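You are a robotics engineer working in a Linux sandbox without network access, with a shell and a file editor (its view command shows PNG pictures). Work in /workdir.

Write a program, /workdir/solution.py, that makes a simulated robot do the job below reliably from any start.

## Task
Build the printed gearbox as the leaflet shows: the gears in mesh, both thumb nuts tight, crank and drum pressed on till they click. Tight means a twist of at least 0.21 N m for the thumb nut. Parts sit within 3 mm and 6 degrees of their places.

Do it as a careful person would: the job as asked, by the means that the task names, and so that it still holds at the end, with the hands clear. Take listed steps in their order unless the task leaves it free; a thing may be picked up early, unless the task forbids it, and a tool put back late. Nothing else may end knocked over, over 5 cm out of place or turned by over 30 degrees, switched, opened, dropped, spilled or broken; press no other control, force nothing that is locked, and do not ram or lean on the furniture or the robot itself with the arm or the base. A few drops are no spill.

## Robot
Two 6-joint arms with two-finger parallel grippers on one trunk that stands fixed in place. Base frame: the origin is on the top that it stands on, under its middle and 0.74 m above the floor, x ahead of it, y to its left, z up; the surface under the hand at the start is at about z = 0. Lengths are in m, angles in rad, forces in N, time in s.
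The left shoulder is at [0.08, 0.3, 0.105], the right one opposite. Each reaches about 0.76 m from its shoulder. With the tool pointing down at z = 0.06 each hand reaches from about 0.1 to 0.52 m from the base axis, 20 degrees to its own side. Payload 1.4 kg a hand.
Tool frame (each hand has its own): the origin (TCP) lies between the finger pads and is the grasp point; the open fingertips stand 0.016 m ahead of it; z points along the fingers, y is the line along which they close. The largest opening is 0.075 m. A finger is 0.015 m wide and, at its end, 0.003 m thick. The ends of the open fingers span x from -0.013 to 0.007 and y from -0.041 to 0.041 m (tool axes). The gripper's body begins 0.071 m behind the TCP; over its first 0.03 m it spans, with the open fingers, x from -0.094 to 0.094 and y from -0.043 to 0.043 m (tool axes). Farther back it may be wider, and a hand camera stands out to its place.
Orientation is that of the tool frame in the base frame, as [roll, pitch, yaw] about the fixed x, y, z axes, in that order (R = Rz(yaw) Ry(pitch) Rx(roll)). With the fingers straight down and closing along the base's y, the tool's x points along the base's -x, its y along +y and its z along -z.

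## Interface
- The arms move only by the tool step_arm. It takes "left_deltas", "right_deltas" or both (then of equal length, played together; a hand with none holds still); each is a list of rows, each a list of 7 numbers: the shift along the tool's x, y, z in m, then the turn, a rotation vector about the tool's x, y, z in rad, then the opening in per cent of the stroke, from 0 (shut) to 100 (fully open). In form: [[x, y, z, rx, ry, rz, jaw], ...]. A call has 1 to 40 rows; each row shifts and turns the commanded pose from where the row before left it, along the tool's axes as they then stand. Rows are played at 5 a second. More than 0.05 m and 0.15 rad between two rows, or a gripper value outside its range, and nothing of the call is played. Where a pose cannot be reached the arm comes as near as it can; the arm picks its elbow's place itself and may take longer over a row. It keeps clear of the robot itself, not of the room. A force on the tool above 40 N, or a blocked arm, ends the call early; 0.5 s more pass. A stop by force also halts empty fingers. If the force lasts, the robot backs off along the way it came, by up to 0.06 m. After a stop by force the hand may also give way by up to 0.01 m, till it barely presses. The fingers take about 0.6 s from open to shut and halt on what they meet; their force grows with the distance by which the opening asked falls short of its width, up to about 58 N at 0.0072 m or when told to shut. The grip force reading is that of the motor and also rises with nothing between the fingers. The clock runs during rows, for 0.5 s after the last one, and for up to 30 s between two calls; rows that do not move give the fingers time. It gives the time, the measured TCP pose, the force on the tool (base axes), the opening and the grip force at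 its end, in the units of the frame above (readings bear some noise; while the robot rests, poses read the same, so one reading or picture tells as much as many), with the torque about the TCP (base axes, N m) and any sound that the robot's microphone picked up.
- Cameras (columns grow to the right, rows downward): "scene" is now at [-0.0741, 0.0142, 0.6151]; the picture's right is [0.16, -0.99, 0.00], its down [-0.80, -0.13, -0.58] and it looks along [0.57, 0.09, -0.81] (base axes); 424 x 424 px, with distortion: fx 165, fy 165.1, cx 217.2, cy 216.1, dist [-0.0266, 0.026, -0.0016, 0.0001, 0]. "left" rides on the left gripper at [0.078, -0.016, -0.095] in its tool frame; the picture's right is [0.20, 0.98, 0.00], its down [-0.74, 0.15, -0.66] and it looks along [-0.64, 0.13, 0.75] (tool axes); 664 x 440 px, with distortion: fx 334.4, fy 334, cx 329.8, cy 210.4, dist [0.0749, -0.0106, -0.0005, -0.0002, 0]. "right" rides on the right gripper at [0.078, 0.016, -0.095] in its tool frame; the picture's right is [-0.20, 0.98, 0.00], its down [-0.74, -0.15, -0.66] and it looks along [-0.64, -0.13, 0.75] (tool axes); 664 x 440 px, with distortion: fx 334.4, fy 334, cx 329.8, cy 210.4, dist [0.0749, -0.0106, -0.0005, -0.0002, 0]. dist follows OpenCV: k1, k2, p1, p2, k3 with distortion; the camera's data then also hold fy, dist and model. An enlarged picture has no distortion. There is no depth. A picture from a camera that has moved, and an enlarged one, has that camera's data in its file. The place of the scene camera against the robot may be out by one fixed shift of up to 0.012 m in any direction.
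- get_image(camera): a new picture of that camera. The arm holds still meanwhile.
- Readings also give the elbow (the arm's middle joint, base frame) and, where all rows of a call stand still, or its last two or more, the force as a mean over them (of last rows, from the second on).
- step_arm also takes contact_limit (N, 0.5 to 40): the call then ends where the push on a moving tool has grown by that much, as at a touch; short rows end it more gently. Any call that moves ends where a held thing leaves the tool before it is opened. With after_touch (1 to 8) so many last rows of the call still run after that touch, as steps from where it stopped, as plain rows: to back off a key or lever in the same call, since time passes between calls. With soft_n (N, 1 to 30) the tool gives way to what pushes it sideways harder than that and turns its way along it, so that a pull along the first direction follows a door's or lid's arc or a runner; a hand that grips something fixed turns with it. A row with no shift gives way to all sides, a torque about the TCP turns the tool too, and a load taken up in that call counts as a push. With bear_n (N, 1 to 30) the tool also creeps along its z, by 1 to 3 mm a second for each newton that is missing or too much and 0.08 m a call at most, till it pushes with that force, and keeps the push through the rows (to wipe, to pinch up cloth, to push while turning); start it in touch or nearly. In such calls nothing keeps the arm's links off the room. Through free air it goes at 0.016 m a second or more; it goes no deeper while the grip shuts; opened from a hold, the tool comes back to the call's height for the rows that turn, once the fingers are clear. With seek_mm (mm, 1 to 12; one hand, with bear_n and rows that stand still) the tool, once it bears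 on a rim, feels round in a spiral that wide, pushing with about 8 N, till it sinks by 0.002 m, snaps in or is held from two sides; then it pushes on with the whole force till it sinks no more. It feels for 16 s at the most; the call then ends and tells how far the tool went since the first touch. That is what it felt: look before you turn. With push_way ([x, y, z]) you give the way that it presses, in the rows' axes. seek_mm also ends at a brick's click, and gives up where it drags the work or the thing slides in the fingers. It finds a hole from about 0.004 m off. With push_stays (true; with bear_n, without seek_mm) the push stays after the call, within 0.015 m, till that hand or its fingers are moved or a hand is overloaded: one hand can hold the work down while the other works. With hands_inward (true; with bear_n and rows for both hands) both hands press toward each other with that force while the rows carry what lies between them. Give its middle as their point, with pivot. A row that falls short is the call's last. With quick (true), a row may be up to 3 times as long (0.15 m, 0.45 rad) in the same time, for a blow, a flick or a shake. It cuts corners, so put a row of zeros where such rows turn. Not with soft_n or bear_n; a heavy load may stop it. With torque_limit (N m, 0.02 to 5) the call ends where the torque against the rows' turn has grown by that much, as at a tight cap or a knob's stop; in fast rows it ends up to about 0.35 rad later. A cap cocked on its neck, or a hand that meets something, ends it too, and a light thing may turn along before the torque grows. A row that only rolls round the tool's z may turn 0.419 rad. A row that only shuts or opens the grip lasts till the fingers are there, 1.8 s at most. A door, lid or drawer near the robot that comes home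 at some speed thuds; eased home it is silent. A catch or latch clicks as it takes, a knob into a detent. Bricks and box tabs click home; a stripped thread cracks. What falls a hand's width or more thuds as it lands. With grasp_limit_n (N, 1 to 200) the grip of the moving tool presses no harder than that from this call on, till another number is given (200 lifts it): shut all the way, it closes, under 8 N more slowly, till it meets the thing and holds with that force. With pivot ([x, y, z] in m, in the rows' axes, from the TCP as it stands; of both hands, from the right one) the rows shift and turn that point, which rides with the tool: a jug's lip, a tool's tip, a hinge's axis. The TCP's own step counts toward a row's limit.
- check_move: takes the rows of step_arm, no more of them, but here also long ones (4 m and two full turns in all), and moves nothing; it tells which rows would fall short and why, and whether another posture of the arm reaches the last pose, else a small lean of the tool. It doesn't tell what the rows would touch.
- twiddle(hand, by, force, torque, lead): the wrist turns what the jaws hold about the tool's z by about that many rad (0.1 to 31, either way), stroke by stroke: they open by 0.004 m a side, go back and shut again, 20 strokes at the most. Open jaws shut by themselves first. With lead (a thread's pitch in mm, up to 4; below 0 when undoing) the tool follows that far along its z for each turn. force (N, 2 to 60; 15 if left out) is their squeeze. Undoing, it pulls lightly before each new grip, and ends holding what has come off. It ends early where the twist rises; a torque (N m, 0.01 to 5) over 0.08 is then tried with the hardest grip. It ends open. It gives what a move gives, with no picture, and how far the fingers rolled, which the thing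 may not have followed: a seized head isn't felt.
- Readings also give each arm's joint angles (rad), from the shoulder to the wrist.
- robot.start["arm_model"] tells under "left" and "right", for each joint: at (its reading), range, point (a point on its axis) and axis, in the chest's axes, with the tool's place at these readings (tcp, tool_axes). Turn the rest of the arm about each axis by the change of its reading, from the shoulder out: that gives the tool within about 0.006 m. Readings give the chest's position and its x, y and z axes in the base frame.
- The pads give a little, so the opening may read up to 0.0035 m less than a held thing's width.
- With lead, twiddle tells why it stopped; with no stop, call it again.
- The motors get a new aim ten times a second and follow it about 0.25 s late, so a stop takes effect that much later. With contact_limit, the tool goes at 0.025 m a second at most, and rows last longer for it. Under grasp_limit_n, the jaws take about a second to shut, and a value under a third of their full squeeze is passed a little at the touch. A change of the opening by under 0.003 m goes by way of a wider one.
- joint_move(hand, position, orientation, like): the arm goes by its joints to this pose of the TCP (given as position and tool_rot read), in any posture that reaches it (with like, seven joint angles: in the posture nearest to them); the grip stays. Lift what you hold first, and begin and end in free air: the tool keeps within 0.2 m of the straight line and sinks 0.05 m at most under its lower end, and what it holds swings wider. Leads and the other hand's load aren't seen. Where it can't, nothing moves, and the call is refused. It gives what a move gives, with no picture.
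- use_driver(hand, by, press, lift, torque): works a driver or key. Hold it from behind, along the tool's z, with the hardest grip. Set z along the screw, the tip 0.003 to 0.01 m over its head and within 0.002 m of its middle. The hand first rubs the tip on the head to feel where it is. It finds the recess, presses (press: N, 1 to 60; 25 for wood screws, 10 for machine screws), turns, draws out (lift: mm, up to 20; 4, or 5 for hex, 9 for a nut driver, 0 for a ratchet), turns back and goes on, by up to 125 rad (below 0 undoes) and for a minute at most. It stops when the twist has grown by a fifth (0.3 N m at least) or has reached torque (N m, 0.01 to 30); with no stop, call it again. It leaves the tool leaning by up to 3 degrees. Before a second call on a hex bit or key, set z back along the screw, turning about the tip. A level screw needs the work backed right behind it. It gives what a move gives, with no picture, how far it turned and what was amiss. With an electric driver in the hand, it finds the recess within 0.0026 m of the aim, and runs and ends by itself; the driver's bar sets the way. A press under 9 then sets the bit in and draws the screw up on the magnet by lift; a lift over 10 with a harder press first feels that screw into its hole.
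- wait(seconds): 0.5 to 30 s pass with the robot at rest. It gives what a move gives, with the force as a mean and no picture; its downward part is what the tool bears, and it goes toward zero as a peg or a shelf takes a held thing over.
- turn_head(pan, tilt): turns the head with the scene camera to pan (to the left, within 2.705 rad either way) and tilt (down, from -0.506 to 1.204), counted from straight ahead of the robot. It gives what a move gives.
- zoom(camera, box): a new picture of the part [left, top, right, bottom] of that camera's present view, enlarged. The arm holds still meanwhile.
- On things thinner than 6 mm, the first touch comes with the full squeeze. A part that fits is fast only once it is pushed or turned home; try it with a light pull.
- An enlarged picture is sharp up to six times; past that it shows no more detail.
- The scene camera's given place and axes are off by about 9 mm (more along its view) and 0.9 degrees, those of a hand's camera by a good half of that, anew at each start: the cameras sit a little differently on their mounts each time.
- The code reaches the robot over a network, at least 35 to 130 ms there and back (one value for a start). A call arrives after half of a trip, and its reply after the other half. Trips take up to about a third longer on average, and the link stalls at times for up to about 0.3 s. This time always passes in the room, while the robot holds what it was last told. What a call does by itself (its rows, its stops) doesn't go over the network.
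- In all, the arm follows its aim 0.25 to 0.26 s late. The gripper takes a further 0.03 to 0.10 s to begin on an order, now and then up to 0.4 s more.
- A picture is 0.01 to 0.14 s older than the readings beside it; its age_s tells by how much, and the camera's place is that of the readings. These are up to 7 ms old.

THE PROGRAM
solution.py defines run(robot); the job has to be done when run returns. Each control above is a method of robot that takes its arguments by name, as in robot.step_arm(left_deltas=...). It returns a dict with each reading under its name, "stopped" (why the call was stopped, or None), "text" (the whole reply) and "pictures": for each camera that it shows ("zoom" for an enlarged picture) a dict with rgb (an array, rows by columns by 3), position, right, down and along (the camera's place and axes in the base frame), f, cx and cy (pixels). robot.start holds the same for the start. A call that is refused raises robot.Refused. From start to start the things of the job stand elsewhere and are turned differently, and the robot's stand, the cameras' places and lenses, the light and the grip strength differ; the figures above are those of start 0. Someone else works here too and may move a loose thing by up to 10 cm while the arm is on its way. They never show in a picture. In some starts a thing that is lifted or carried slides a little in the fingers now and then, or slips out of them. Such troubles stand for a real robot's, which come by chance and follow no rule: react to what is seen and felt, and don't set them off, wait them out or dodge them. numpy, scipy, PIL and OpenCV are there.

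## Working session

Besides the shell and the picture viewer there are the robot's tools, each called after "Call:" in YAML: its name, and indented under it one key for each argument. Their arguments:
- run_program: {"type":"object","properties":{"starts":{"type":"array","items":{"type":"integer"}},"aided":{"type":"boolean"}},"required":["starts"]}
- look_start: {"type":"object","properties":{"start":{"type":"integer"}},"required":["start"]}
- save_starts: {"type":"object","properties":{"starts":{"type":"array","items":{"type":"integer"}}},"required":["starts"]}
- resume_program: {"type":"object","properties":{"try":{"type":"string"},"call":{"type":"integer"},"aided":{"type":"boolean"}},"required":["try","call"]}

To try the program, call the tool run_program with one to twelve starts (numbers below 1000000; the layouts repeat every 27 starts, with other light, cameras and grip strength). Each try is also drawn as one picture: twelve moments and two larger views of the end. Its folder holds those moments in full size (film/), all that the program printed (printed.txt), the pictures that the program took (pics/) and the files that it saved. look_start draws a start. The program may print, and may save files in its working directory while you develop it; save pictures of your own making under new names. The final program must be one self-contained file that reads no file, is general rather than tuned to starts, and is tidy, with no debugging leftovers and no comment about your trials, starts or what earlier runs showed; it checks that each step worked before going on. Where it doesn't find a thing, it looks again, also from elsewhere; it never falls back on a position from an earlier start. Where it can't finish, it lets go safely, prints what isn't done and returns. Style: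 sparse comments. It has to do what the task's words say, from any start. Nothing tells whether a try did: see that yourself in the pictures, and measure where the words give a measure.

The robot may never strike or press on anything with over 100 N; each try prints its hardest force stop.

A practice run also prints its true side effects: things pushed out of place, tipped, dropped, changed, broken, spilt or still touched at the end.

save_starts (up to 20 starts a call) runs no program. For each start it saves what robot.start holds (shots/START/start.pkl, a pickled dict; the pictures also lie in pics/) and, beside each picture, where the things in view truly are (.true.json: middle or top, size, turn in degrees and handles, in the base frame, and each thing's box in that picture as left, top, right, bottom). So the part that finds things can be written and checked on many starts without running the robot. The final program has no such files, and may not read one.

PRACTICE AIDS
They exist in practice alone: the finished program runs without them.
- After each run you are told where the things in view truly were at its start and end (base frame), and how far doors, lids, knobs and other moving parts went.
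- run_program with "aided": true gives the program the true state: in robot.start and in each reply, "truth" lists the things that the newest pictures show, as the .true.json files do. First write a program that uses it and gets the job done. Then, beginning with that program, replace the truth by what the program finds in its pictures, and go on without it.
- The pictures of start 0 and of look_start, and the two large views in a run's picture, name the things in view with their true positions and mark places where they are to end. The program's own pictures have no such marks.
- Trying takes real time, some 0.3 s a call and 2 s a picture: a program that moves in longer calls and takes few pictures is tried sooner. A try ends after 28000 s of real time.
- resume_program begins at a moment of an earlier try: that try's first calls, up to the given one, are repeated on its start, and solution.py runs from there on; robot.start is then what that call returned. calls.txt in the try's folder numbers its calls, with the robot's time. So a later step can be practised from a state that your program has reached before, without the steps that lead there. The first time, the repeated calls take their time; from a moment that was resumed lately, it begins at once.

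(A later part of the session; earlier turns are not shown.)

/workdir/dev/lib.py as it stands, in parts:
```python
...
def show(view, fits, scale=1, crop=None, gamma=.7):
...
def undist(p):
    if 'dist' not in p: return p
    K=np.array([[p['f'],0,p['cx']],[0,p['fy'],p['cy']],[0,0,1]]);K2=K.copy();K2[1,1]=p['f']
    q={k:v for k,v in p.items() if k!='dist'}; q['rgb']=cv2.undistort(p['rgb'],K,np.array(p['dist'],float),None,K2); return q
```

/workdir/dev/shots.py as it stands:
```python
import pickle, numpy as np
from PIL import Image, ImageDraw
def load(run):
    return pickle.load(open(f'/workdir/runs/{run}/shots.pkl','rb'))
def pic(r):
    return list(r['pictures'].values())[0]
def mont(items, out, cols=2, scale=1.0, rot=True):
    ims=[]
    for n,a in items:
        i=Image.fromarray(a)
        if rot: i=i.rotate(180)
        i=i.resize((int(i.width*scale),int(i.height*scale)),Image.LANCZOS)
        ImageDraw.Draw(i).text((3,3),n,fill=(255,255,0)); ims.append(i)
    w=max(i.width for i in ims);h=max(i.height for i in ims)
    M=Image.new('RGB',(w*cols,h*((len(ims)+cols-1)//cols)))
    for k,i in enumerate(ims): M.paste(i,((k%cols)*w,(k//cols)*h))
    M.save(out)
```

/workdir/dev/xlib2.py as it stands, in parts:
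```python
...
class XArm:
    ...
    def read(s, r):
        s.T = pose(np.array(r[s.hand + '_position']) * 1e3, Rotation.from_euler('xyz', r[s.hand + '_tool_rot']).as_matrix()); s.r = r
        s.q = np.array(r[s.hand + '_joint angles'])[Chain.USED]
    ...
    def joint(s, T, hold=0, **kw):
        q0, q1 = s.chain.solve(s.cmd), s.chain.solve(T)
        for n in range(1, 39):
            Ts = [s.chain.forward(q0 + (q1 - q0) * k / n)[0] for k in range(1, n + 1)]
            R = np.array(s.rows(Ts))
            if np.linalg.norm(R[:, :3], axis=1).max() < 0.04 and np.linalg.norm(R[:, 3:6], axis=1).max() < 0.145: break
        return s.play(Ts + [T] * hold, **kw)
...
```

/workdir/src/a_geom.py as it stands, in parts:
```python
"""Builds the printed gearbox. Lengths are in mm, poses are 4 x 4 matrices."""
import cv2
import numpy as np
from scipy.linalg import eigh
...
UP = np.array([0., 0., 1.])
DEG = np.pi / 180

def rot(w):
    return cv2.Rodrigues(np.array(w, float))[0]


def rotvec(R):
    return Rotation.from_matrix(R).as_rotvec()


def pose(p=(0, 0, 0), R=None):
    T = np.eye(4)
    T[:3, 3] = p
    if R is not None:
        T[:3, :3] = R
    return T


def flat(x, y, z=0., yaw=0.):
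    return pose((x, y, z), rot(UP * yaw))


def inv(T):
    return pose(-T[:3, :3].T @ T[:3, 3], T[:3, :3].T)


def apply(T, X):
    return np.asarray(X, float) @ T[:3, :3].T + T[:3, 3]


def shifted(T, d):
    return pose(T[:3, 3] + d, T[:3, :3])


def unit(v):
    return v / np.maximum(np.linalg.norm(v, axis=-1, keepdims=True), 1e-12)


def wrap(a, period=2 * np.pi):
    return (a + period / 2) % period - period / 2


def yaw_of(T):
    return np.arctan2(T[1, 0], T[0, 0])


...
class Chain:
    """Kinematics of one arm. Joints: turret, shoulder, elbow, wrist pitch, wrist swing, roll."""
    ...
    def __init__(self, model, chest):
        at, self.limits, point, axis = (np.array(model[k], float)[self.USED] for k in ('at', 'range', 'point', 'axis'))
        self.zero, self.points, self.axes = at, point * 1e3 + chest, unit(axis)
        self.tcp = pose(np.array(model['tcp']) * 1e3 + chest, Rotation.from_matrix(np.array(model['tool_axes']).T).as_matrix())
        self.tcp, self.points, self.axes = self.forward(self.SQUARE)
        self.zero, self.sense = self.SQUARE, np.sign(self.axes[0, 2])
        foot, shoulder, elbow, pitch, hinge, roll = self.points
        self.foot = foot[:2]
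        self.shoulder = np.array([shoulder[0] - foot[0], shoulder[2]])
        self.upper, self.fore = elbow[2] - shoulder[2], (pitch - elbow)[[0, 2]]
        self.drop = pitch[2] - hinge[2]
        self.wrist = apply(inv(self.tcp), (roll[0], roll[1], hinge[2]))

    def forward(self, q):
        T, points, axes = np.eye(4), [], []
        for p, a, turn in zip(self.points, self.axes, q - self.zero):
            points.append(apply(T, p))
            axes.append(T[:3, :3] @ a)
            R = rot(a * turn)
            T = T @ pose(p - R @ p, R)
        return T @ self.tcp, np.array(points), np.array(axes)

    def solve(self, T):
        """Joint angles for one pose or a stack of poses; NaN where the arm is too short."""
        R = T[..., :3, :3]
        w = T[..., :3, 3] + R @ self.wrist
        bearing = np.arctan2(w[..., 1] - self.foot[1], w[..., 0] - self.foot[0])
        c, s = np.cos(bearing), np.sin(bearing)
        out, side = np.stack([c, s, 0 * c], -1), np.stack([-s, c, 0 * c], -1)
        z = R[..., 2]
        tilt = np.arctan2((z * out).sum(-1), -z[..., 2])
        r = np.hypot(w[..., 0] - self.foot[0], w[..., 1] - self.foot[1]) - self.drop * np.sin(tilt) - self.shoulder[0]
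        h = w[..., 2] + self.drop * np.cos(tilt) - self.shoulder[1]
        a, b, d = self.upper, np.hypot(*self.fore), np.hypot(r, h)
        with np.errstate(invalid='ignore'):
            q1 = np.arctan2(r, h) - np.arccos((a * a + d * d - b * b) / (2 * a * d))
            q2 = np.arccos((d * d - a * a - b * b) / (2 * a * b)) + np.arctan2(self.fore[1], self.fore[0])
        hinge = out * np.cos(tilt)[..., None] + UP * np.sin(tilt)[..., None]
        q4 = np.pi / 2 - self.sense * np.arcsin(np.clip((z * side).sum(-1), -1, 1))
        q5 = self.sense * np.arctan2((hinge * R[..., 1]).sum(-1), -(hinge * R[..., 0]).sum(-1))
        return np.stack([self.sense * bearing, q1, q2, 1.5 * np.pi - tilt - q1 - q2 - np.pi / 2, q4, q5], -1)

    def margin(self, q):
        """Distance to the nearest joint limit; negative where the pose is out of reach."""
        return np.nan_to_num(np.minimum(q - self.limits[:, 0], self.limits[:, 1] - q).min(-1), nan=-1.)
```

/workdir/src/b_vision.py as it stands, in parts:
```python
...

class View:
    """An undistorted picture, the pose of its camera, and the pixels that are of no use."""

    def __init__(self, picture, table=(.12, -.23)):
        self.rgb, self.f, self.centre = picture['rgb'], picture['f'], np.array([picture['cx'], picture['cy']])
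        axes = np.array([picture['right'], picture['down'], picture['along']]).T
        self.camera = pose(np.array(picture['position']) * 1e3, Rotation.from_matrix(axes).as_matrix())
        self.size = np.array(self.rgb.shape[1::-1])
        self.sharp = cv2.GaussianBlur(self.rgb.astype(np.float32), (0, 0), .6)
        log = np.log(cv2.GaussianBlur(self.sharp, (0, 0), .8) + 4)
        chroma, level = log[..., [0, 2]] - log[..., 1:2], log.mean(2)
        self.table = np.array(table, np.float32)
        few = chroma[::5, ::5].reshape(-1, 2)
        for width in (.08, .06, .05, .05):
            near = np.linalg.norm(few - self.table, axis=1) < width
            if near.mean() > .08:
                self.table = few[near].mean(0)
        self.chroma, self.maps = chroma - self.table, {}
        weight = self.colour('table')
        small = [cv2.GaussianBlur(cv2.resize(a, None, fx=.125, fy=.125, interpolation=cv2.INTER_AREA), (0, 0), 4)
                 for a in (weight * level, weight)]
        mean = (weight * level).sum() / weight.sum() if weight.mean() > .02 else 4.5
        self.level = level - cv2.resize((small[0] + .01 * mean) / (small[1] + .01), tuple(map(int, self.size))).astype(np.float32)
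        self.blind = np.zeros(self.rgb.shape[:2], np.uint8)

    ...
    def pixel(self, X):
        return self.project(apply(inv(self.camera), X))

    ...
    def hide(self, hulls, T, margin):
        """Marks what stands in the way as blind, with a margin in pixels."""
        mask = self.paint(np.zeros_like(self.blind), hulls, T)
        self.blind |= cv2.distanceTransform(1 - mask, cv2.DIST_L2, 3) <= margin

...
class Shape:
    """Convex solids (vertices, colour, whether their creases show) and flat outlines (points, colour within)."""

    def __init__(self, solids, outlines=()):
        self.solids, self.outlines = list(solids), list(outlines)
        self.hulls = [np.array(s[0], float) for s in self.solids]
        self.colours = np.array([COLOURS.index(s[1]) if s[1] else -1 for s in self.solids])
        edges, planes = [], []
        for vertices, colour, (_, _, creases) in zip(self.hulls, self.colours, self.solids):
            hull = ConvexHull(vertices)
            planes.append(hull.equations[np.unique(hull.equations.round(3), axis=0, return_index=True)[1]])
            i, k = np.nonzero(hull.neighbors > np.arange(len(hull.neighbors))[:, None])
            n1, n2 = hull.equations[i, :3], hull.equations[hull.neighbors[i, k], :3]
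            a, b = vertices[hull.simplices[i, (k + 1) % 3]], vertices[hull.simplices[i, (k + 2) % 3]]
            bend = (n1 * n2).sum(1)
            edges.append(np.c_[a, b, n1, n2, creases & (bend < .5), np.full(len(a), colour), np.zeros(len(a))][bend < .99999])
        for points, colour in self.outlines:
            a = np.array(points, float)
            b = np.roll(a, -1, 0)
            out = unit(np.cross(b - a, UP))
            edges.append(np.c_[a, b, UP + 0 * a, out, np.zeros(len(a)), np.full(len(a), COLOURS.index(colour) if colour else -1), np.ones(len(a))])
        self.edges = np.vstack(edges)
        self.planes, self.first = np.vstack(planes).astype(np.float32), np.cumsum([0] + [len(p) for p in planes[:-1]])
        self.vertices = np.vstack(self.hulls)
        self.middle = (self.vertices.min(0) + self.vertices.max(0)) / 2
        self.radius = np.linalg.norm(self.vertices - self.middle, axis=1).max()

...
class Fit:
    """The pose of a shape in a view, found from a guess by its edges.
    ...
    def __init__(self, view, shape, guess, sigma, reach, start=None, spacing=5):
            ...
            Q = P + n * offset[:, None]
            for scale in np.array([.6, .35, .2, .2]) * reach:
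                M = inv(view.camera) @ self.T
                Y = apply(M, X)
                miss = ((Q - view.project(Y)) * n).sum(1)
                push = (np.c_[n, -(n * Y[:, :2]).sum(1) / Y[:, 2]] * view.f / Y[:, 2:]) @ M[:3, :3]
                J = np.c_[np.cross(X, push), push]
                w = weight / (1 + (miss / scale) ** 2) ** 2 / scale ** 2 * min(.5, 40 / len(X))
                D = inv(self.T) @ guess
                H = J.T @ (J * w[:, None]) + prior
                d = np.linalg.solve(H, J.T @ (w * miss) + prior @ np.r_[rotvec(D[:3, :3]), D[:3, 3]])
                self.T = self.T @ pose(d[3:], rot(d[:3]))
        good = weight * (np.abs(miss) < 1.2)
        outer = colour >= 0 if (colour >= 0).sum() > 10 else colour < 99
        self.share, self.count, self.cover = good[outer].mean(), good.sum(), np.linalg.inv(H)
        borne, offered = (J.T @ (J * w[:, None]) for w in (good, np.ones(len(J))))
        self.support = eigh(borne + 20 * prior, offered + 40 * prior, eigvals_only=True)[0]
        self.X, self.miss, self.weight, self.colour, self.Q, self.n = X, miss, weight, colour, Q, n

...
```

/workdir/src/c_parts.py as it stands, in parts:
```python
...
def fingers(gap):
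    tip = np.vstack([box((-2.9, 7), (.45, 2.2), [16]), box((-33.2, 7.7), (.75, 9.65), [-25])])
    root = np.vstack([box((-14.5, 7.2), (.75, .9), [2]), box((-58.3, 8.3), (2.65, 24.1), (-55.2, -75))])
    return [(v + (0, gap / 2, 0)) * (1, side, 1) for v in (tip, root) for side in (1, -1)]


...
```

```bash
cd /workdir
cd dev && cat > t1.py <<'E'
from lib import *
import json
F=np.array([(60,300),(60,-300)])
for s in range(17):
    T={}
    for f in glob.glob(f'../shots/{s}/pics/*.true.json'):
        j=json.load(open(f))
        for t in (j if isinstance(j,list) else j.get('things',j)): T[t['name'],tuple(t['centre'])]=t
    g=lambda n:[t for t in T.values() if t['name']==n]
    b=g('gearbox base')[0]; B=flat(b['centre'][0]*1e3,b['centre'][1]*1e3,0,b['yaw']*DEG)
    r=lambda p:'%3d/%3d'%tuple(np.linalg.norm(F-p[:2],axis=1))
    c=g('gearbox cover')
    print(s,B[:2,3],b['yaw'],' '.join(k[0]+k[-1]+':'+r(apply(B,(*SPOTS[k],0))) for k in ('threaded 1','A','D','threaded 2')),'cover',[(t['centre'][:2],t['yaw'],r(np.array(t['centre'])*1e3)) for t in c],[(t['centre'][:2],t['yaw']) for t in T.values() if 'leaflet' in t['name']])
E
python t1.py; python - <<'E'
import pickle,numpy as np
s=pickle.load(open('/workdir/shots/0/start.pkl','rb'))
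for k,v in s['arm_model']['left'].items(): print(k,v)
print([k for k in s])
E
```

```text
0 [308.  67.] -85.0 t1:257/519 AA:300/488 DD:384/400 t2:433/380 cover [([0.43, 0.08], 81.0, '430/530')] []
1 [332.  17.] -90.0 t1:310/493 AA:353/462 DD:435/376 t2:483/358 cover [([0.422, 0.062], -90.0, '433/511')] []
2 [333.  77.] -84.0 t1:272/538 AA:314/509 DD:395/424 t2:443/407 cover [([0.469, 0.0], -87.0, '507/507')] []
3 [308. 159.] -98.0 t1:248/616 AA:269/575 DD:310/468 t2:351/432 cover [([0.43, 0.135], -90.0, '405/571')] []
4 [328.  40.] -84.0 t1:286/503 AA:331/475 DD:418/394 t2:468/379 cover [([0.459, 0.09], -87.0, '450/557')] []
5 [286.  81.] -88.0 t1:235/527 AA:276/492 DD:358/396 t2:406/370 cover [([0.409, 0.12], -77.0, '392/546')] []
6 [399.  55.] 44.0 t1:429/385 AA:412/433 DD:432/547 t2:433/596 cover [([0.168, 0.05], 123.0, '272/366')] []
7 [334.  58.] -88.0 t1:288/527 AA:328/496 DD:406/408 t2:454/388 cover [([0.456, 0.061], -94.0, '462/535')] []
8 [321. 183.] -87.0 t1:238/633 AA:264/598 DD:316/501 t2:359/473 cover [([0.453, 0.162], -81.0, '416/606')] []
9 [289. 114.] -97.0 t1:238/566 AA:269/526 DD:328/420 t2:373/385 cover [([0.401, -0.067], -91.0, '500/413')] []
10 [304.  27.] -89.0 t1:281/487 AA:325/454 DD:411/364 t2:460/344 cover [([0.472, 0.028], -87.0, '493/526')] []
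11 [321.  39.] -86.0 t1:284/502 AA:328/472 DD:413/386 t2:463/369 cover [([0.421, 0.059], -89.0, '434/509')] []
12 [227.  69.] 166.0 t1:363/451 AA:330/419 DD:244/398 t2:230/382 cover [([0.42, 0.027], -85.0, '451/486')] []
13 [201. 166.] -90.0 t1:127/584 AA:160/541 DD:237/432 t2:286/393 cover [([0.309, 0.187], -94.0, '273/546')] [([0.529, 0.288], -91.0)]
14 [312. -32.] 82.0 t1:506/301 AA:458/322 DD:378/415 t2:336/450 cover [([0.441, 0.078], -90.0, '440/536')] []
15 [208.  66.] 176.0 t1:338/453 AA:314/416 DD:247/381 t2:247/358 cover [([0.473, 0.061], -87.0, '477/548')] []
16 [338. 229.] -91.0 t1:265/686 AA:279/649 DD:305/547 t2:342/515 cover [([0.43, 0.235], -90.0, '375/650')] []
at [0.00436, 0.43232, 0.0, 1.27392, 1.42733, 1.5598, 0.01187]
range [[-2.58309, 3.01942], [-1.53589, 2.05949], [0.0, 0.0], [0.03491, 3.05433], [-1.53589, 1.53589], [0.03491, 3.10669], [-2.05949, 2.05949]]
point [[0.06, 0.3, -0.0409], [0.08, 0.2999, 0.0], [0.08, 0.2999, 0.0], [0.1906, 0.2994, 0.2397], [0.4415, 0.2983, 0.2661], [0.4816, 0.2981, 0.1924], [0.4423, 0.2979, 0.1568]]
axis [[0.0, 0.0, -1.0], [0.0044, 1.0, 0.0], [0.0, 0.0, 0.0], [0.0044, 1.0, 0.0], [0.0044, 1.0, 0.0], [1.0, -0.0044, 0.0079], [-0.0078, 0.0111, 0.9999]]
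slides [False, False, False, False, False, False, False]
tcp [0.3994, 0.2961, 0.0255]
tool_axes [[-0.9999, -0.0075, -0.0078], [-0.0074, 0.9999, -0.0111], [0.0078, -0.0111, -0.9999]]
['stopped', 'text', 't', 'left_position', 'left_tool_rot', 'left_wrist_force', 'left_torque', 'left_finger_gap', 'left_gripper_force', 'left_joint angles', 'left_elbow', 'right_position', 'right_tool_rot', 'right_wrist_force', 'right_torque', 'right_finger_gap', 'right_gripper_force', 'right_joint angles', 'right_elbow', 'chest position', 'chest axes', 'head pan, tilt', 'pictures', 'arm_model']
```

```bash
cd /workdir && python - <<'E'
s=open('src/a_geom.py').read()
a=s.index("def rot(w):"); b=s.index("def unit(v):")
s=s[:a]+'''def rot(w):
    w = np.asarray(w, float)
    if w.ndim == 1:
        return cv2.Rodrigues(w)[0]
    return Rotation.from_rotvec(w.reshape(-1, 3)).as_matrix().reshape(*w.shape, 3)


def rotvec(R):
    return Rotation.from_matrix(R).as_rotvec()


def pose(p=(0, 0, 0), R=np.eye(3)):
    T = np.zeros(np.broadcast_shapes(np.shape(p)[:-1], R.shape[:-2]) + (4, 4))
    T[..., :3, :3], T[..., :3, 3], T[..., 3, 3] = R, p, 1
    return T


def flat(x, y, z=0., yaw=0.):
    return pose((x, y, z), rot(np.multiply.outer(yaw, UP)))


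def inv(T):
    return pose(-T[:3, :3].T @ T[:3, 3], T[:3, :3].T)


def apply(T, X):
    if T.ndim == 2:
        return np.asarray(X, float) @ T[:3, :3].T + T[:3, 3]
    return np.asarray(X, float) @ T[..., :3, :3].swapaxes(-1, -2) + T[..., None, :3, 3]


def shifted(T, d):
    return pose(T[..., :3, 3] + d, T[..., :3, :3])


def twist(T):
    return np.r_[rotvec(T[:3, :3]), T[:3, 3]]


def untwist(x):
    return pose(x[3:], rot(x[:3]))


def adjoint(T):
    R = T[:3, :3]
    return np.block([[R, 0 * R], [np.cross(T[:3, 3], R.T).T, R]])


def between(A, B, count):
    """Poses on the straight way from A to B, both included."""
    k = np.linspace(0, 1, count)[:, None]
    return pose(A[:3, 3] + k * (B[:3, 3] - A[:3, 3]), A[:3, :3] @ rot(k * rotvec(A[:3, :3].T @ B[:3, :3])))


'''+s[b:]
a=s.index("        self.tcp, self.points, self.axes = self.forward"); b=s.index("        self.zero, self.sense")
s=s[:a]+"        self.tcp, (self.points, self.axes) = self.forward(self.SQUARE), self.lines(self.SQUARE)\n"+s[b:]
a=s.index("    def forward(self, q):"); b=s.index("    def solve(self, T):")
s=s[:a]+'''    def links(self, q):
        """How each link has moved from the square posture."""
        R = rot(self.axes * (q - self.zero)[..., None])
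        turns = np.moveaxis(pose(self.points - (R @ self.points[..., None])[..., 0], R), -3, 0)
        return list(accumulate(turns, np.matmul))

    def forward(self, q):
        return self.links(q)[5] @ self.tcp

    def lines(self, q):
        M = np.array(self.links(q))
        return apply(M, self.points[:, None])[:, 0], (M[:, :3, :3] @ self.axes[..., None])[..., 0]

    def levers(self, q):
        """How much farther out than usual the weight hangs from shoulder, elbow and wrist."""
        slope = q[..., 1] + q[..., 2] - np.pi / 2
        hand = 150 * np.cos(slope + q[..., 3])
        fore = self.fore[0] * np.cos(slope) + self.fore[1] * np.sin(slope) + .6 * hand
        return np.stack([self.upper * np.sin(q[..., 1]) + fore - 350, fore - 250, hand], -1) / 300

'''+s[b:]
s=s.replace("import cv2\n","from itertools import accumulate\n\nimport cv2\n",1)
s=s.replace("1.5 * np.pi - tilt - q1 - q2 - np.pi / 2","np.pi - tilt - q1 - q2")
s=s.replace("        return np.nan_to_num(np.minimum(q - self.limits[:, 0], self.limits[:, 1] - q).min(-1), nan=-1.)","        return np.nan_to_num(np.minimum(q - self.limits[:, 0], self.limits[:, 1] - q).min(-1), nan=-1.)")
s=s.replace("        self.zero, self.points, self.axes = at,","        self.limits[2, 0] = .4\n        self.zero, self.points, self.axes = at,")
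open('src/a_geom.py','w').write(s)
E
sed -i 's/s.chain.forward(q0 + (q1 - q0) \* k \/ n)\[0\]/s.chain.forward(q0 + (q1 - q0) * k \/ n)/' dev/xlib2.py
cd dev && cat > t1.py <<'E'
from lib import *
s=pickle.load(open('/workdir/shots/0/start.pkl','rb'))
for h in('left','right'):
    c=Chain(s['arm_model'][h],np.array(s['chest position'])*1e3)
    q=np.random.default_rng(0).uniform(-.5,.5,(1000,6))+[0,.5,1.3,1,1.57,0]
    t=time.time(); T=c.forward(q); print(time.time()-t, np.abs(c.solve(T)-q).max(), np.abs(c.forward(c.solve(T))-T).max()); print(c.points,c.tcp,c.levers(q[0]))
E
python t1.py
```

```text
0.004616498947143555 0.000938536591582495 0.11544414329853225
[[ 59.9  300.    64.  ]
 [ 79.9  299.99 104.9 ]
 [ 79.9  299.97 368.89]
 [324.94 299.97 428.92]
 [364.44 299.94 354.9 ]
 [324.86 299.96 319.62]] [[ -1.     0.    -0.   280.91]
 [  0.     1.    -0.   299.93]
 [  0.    -0.    -1.   188.65]
 [  0.     0.     0.     1.  ]] [0.01 0.11 0.5 ]
0.002803325653076172 0.0002571351073212824 0.08432627534386938
[[  59.9  -300.     64.  ]
 [  79.9  -299.97  104.9 ]
 [  79.83 -299.98  368.91]
 [ 324.91 -300.01  428.89]
 [ 364.35 -299.95  354.94]
 [ 324.92 -299.95  319.59]] [[  -1.      0.      0.    280.9 ]
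 [   0.      1.      0.   -300.01]
 [  -0.      0.     -1.    188.66]
 [   0.      0.      0.      1.  ]] [0.01 0.11 0.5 ]
```

```bash
cd /workdir/dev && cat > t1.py <<'E'
from lib import *
S=load('009_start7'); print([n for n,r in S])
ims=[]
sh=Shape([(v,'black',False) for v in fingers(75)])
for n,r in S:
    if 'other' in r and len(ims)<4:
        v=View(undist(pic(r))); sh=Shape([(x,'black',False) for x in fingers(r['ogap']*1e3)])
        f=Fit(v,sh,r['other'],(2,2,2,15,15,15),40); ims.append((n,show(v,[f],1,gamma=.6)))
mont(ims,'../pics/a.png',2)
S=load('008_start12'); w=[r for n,r in S if n=='wide'][0]; p=[r for n,r in S if n=='part'][0]
for r in (w,p): print({k:v for k,v in pic(r).items() if k!='rgb'})
print(p['text'])
E
python t1.py
```

```text
['side', 'sidez', 'scene', 'side', 'sidez', 'scene', 'side', 'sidez', 'scene']Traceback (most recent call last):
  File "/workdir/dev/t1.py", line 7, in <module>
    v=View(undist(pic(r))); sh=Shape([(x,'black',False) for x in fingers(r['ogap']*1e3)])
                                                                         ~^^^^^^^^
KeyError: 'ogap'
```

```bash
cd /workdir/dev && sed -i "s/r\['ogap'\]\*1e3/75/; s/if 'other' in r and/if 'other' in r and n=='side' and/" t1.py && python t1.py
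```

```text
['side', 'sidez', 'scene', 'side', 'sidez', 'scene', 'side', 'sidez', 'scene']
{'position': array([0.43, 0.16, 0.14]), 'right': array([ 0.75,  0.66, -0.03]), 'down': array([ 0.44, -0.46,  0.78]), 'along': array([ 0.5 , -0.59, -0.63]), 'f': 334.4, 'cx': 329.8, 'cy': 210.4, 'fy': 334.0, 'dist': array([ 0.07, -0.01, -0.  , -0.  ,  0.  ]), 'model': 'radial', 'age_s': 0.023}
{'position': array([0.43, 0.16, 0.14]), 'right': array([ 0.75,  0.66, -0.03]), 'down': array([ 0.44, -0.46,  0.78]), 'along': array([ 0.5 , -0.59, -0.63]), 'f': 1050.1, 'cx': 332.8, 'cy': 490.7, 'age_s': 0.027}
3.14 times; it has an f, cx and cy of its own
```

View /workdir/pics/a.png

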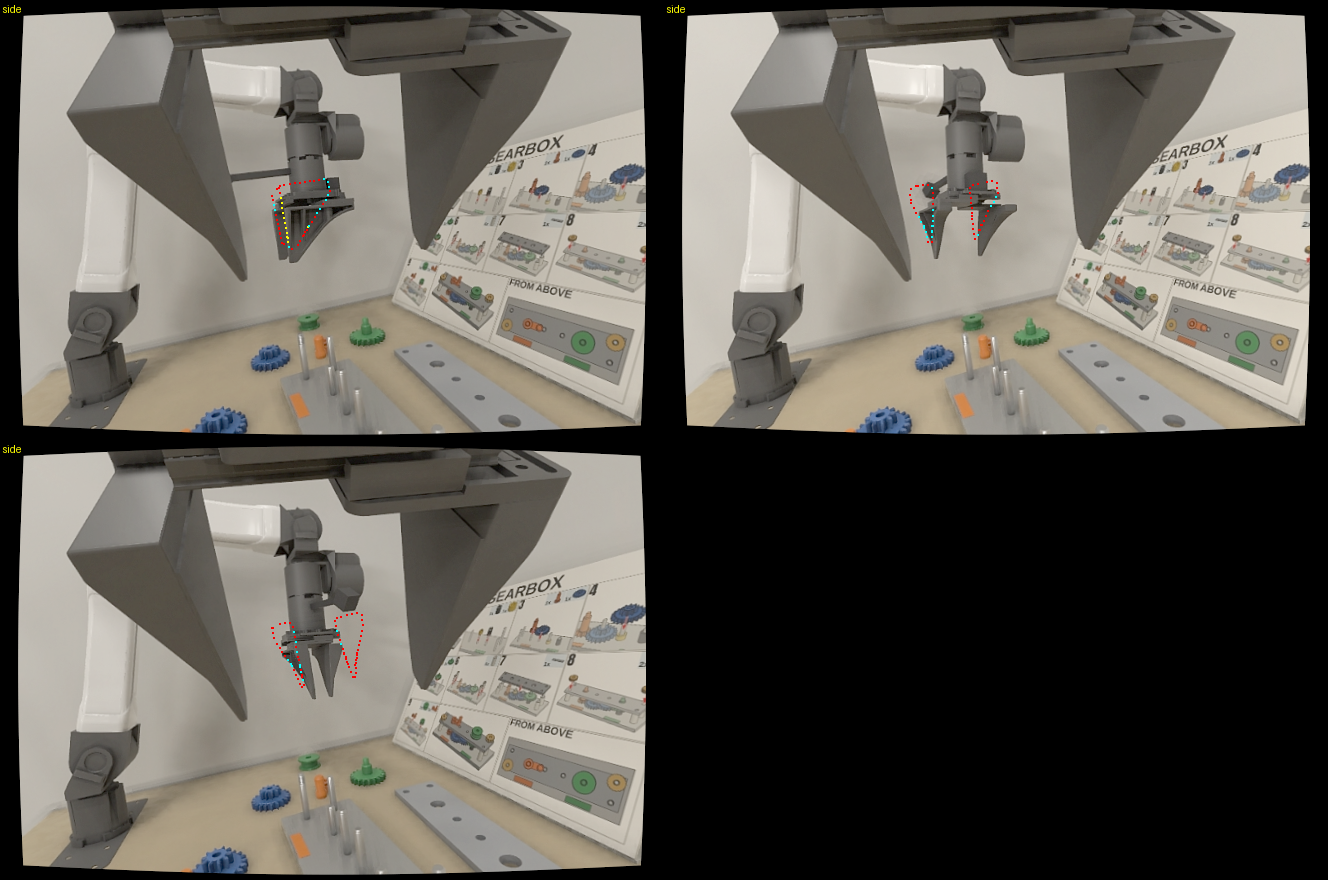

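```bash
cd /workdir && cat > src/d_arm.py <<'E'


class Stopped(Exception):
    """A move ended before its goal."""


class Calibration:
    """A Kalman filter over what the readings leave out. For each arm: six joint offsets, three sags and
    the camera's mount; then the turn and place of the gearbox base."""

    def __init__(self):
        arm = np.r_[np.array([2.5] * 6 + [1.3, 1.3, 1.] + [.5] * 3) * DEG, 3.5, 3.5, 4.5]
        self.x, self.cover = np.zeros(33), np.diag(np.r_[arm, arm, 0, 0, 0] ** 2)

    @property
    def base(self):
        return flat(self.x[31], self.x[32], 0, self.x[30])

    def set_base(self, T, degrees, mm):
        self.x[30:], self.cover[30:], self.cover[:, 30:] = (yaw_of(T), *T[:2, 3]), 0, 0
        self.loosen_base(degrees, mm)

    def loosen_base(self, degrees, mm):
        self.cover[30:, 30:] += np.diag([degrees * DEG, mm, mm]) ** 2

    def update(self, H, miss, noise):
        S = H @ self.cover @ H.T
        surprise = miss @ np.linalg.solve(S + noise, miss) / len(miss)
        gain = np.linalg.solve(S + noise * max(1, surprise / 3), H @ self.cover).T
        self.x += gain @ miss
        self.cover -= gain @ H @ self.cover
        self.cover = (self.cover + self.cover.T) / 2


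class Arm:
    """One arm and its camera. Its poses and joint angles are the true ones, as far as they are known."""
    LAG = np.array([.15, .35, .35, .5, .6, .7]) * DEG
    PLAY = .13 * DEG

    def __init__(self, robot, hand, calibration):
        self.robot, self.hand, self.calibration = robot, hand, calibration
        self.side = 1 if hand == 'left' else -1
        self.states = np.arange(15) + (0 if hand == 'left' else 15)
        self.chain = Chain(robot.start['arm_model'][hand], np.array(robot.start['chest position']) * 1e3)
        self.read(robot.start)
        self.command, self.opening, self.bias, self.lag = self.reading, 75., np.zeros(6), np.zeros(6)
        self.lens = robot.start['pictures'][hand]
        self.mount = inv(self.reading) @ camera_of(self.lens)
        self.held = None

    def read(self, reply):
        get = lambda name: np.array(reply[f'{self.hand}_{name}'])
        self.reading = pose(get('position') * 1e3, Rotation.from_euler('xyz', get('tool_rot')).as_matrix())
        self.angles = self.chain.solve(self.reading)
        if not np.abs(self.angles - get('joint angles')[Chain.USED]).max() < .05:
            self.angles = get('joint angles')[Chain.USED]
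        self.gap, self.force, self.torque = get('finger_gap') * 1e3, get('wrist_force'), get('torque')
        return reply

    def error(self, q):
        x = self.calibration.x[self.states]
        error = x[:6] + 0 * q
        error[..., 1:4] += x[6:9] * self.chain.levers(q)
        return error

    @property
    def q(self):
        return self.angles + self.error(self.angles)

    @property
    def T(self):
        return self.chain.forward(self.q)

    @property
    def eye(self):
        """The camera in the tool's frame."""
        return self.mount @ untwist(self.calibration.x[self.states[9:]])

    @property
    def camera(self):
        return self.T @ self.eye

    def margin(self, q):
        return self.chain.margin(q - self.error(q))

    def rows(self, poses):
        steps = [twist(inv(A) @ B) for A, B in zip([self.command, *poses], poses)]
        return [[*map(float, s[3:] / 1e3), *map(float, s[:3]), float(np.clip(self.opening / .75, 0, 100))] for s in steps]

    def play(self, poses, **options):
        reply = self.read(self.robot.step_arm(**{self.hand + '_deltas': self.rows(poses)}, **options))
        self.command = poses[-1]
        if reply['stopped'] or 'out of reach' in reply['text']:
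            self.command = self.reading
            raise Stopped(reply['stopped'] or 'out of reach')
        return reply

    def follow(self, path, speed=35., free=True, extra=0., **options):
        """Runs through the joint angles of path, gently at both ends, making up for the joints' friction."""
        path = np.vstack([self.q, path])
        path = np.vstack([np.linspace(a, b, 8, endpoint=False) for a, b in zip(path, path[1:])] + [path[-1]])
        T = self.chain.forward(path)
        turn = np.linalg.norm(rotvec(T[:-1, :3, :3].swapaxes(1, 2) @ T[1:, :3, :3]), axis=1)
        run = np.r_[0, np.cumsum(np.maximum(np.linalg.norm(np.diff(T[:, :3, 3], axis=0), axis=1) / speed, turn / .11) + 1e-9)]
        count = int(run[-1] + 2) if run[-1] < 2 else int(run[-1] + 3.3)
        pace = np.minimum(.33 * np.minimum(np.arange(count) + 1, count - np.arange(count)), 1)
        goals = np.stack([np.interp(np.cumsum(pace) / pace.sum() * run[-1], run, q) for q in path.T], 1)
        aims = []
        for step, goal in zip(np.diff(goals, axis=0, prepend=path[:1]), goals):
            self.lag = np.clip(self.lag + 8 * step, -self.LAG, self.LAG)
            aims.append(goal - self.error(goal - self.error(goal)) + self.lag + self.bias)
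        aims = np.array(aims) + np.linspace(0, 1, count + 1)[1:, None] * extra
        poses = self.bridged(list(self.chain.forward(np.clip(aims, self.chain.limits[:, 0] + .004, self.chain.limits[:, 1] - .004))))
        for k in range(0, len(poses), 40):
            reply = self.play(poses[k:k + 40], **options)
        if free:
            self.bias = np.clip(self.bias + .35 * (path[-1] - self.q), -3 * DEG, 3 * DEG)
        return reply

    def bridged(self, poses):
        """Fills in rows wherever one would be too long."""
        filled = []
        for A, B in zip([self.command, *poses], poses):
            step = twist(inv(A) @ B)
            filled += list(between(A, B, int(max(np.linalg.norm(step[:3]) / .148, np.linalg.norm(step[3:]) / 49)) + 2)[1:])
        return filled

    def line(self, *poses, **options):
        """Straight moves through the poses."""
        way = [between(A, B, int(np.linalg.norm(twist(inv(A) @ B) * np.repeat([200, 1], 3)) / 12) + 2)[1:] for A, B in zip([self.T, *poses], poses)]
        path = self.chain.solve(np.concatenate(way))
        if self.margin(path).min() < -.02:
            raise Stopped('out of reach')
        return self.follow(path, **options)

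    def settle(self, T, point=(0, 0, 0), tolerance=.8, tries=4):
        """Nudges the tool till one of its points is over where it would be at T."""
        for _ in range(tries):
            miss = apply(T, point) - apply(self.T, point)
            if np.hypot(*miss[:2]) < tolerance and abs(miss[2]) < 2.5:
                break
            self.line(T, speed=15)

    def grip(self, opening):
        self.opening = opening
        self.play([self.command])
        if opening > 0:
            self.held = None

    def look(self, point=None, span=0.):
        """A picture with the fingers masked; enlarged to span mm around a point, if one is given."""
        lens, size = self.lens, np.array(self.lens['rgb'].shape[1::-1])
        corner, extent = np.zeros(2), size
        if point is not None:
            X = apply(inv(self.camera), point)
            ray = X[:2] / X[2]
            extent = size * np.clip(2 * span * lens['f'] / X[2] / size[1], 1 / 6, 1)
            middle = ray * (1 + lens['dist'][0] * min(ray @ ray, 2)) * lens['f'] + (lens['cx'], lens['cy'])
            corner = np.clip(middle - extent / 2, 0, size - extent)
        reply = self.read(self.robot.zoom(camera=self.hand, box=[float(v) for v in (*corner, *(corner + extent))]))
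        view = View(reply['pictures']['zoom'])
        self.mount = inv(self.reading) @ view.camera
        view.camera = self.camera
        doubt = np.sqrt(np.diag(self.calibration.cover)[self.states[12:14]].max())
        view.hide(fingers(self.gap) + [PALM], self.T, view.f / 115 * (.5 + doubt))
        return view

    def twists(self):
        """How the camera moves in the room with each state of the calibration."""
        points, axes = self.chain.lines(self.q)
        joints = np.c_[axes, np.cross(points, axes)].T
        G = np.zeros((6, 33))
        G[:, self.states] = np.c_[joints, joints[:, 1:4] * self.chain.levers(self.angles), adjoint(self.camera)]
        return G

    def learn(self, view, fit, is_base=False):
        """Takes in the sight of the base, or of something upright on the table; gives its pose after that."""
        expected = self.calibration.base if is_base else flat(*fit.T[:2, 3], 0, yaw_of(fit.T))
        H = -adjoint(inv(expected)) @ self.twists()
        play = H[:, self.states[:6]] * self.PLAY
        if is_base:
            H[2, 30], H[3:5, 31:] = 1, expected[:2, :2].T
        use = np.arange(6) if is_base else np.array([0, 1, 5])
        noise = fit.cover * (1 if is_base else 4) + play @ play.T + np.diag([.1 * DEG] * 3 + [.4] * 3) ** 2
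        self.calibration.update(H[use], twist(inv(expected) @ fit.T)[use], noise[np.ix_(use, use)])
        seen = inv(view.camera) @ fit.T
        view.camera = self.camera
        return view.camera @ seen

    def find_fingers(self, view):
        """Fixes the camera's mount by the outline of the open fingers."""
        blind, view.blind = view.blind, 0 * view.blind
        view.hide([PALM], self.T, 25)
        shape = Shape([(v, 'black', False) for v in fingers(self.gap)])
        fit = max((Fit(view, shape, self.T, (.5, .5, .5, 4, 4, 4), reach) for reach in (24, 12)), key=lambda f: f.count)
        view.blind = blind
        if fit.share < .5:
            return False
        H = np.zeros((6, 33))
        H[:, self.states[9:]] = -adjoint(self.eye)
        self.calibration.update(H, twist(inv(self.T) @ fit.T), fit.cover + np.diag([.5 * DEG] * 3 + [.7, .4, 1.2]) ** 2)
        view.camera = self.camera
        return True
E
python - <<'E'
s=open('/workdir/src/b_vision.py').read()
s=s.replace('''class View:
''','''def camera_of(picture):
    axes = np.array([picture['right'], picture['down'], picture['along']]).T
    return pose(np.array(picture['position']) * 1e3, Rotation.from_matrix(axes).as_matrix())


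class View:
''')
s=s.replace('''        axes = np.array([picture['right'], picture['down'], picture['along']]).T
        self.camera = pose(np.array(picture['position']) * 1e3, Rotation.from_matrix(axes).as_matrix())
        self.size = np.array(self.rgb.shape[1::-1])
''','''        self.camera, self.size = camera_of(picture), np.array(self.rgb.shape[1::-1])
''')
s=s.replace("""                D = inv(self.T) @ guess
""","").replace("prior @ np.r_[rotvec(D[:3, :3]), D[:3, 3]])","prior @ twist(inv(self.T) @ guess))").replace("self.T @ pose(d[3:], rot(d[:3]))","self.T @ untwist(d)")
s=s.replace("""np.zeros(len(a))][bend < .99999])""","""np.zeros(len(a))][(bend < .99999) & (creases is not None)])""").replace("creases & (bend < .5)","bool(creases) & (bend < .5)")
s=s.replace('''"""Convex solids (vertices, colour, whether their creases show) and flat outlines (points, colour within)."""''','''"""Convex solids (vertices, colour, whether their creases show; None for one that only hides others)
    and flat outlines (points, colour within)."""''')
open('/workdir/src/b_vision.py','w').write(s)
E
cd dev; cat > t1.py <<'E'
from lib import *
ims=[]
for run in ['007_start1','007_start6','008_start13','008_start16','008_start3','008_start12']:
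    S=load(run); G=np.zeros((520,480,3),np.float32); W=np.zeros((520,480,1),np.float32)
    x,y=np.meshgrid(800-2*np.arange(480.),0) ; 
    X=np.stack(np.broadcast_arrays((800-2*np.arange(480.))[:,None],(750-2*np.arange(640.))[None,:],0.),-1)
    r=[r for n,r in S if n=='whole'][0]; p=pic(r); v=View(undist(p)); P=v.pixel(X)
    im=cv2.remap(v.rgb,*P.astype(np.float32).transpose(2,0,1),cv2.INTER_LINEAR)
    ims.append((run,im))
mont(ims,'../pics/a.png',3,scale=.8,rot=False)
E
python t1.py
```

```text
(no output)
```

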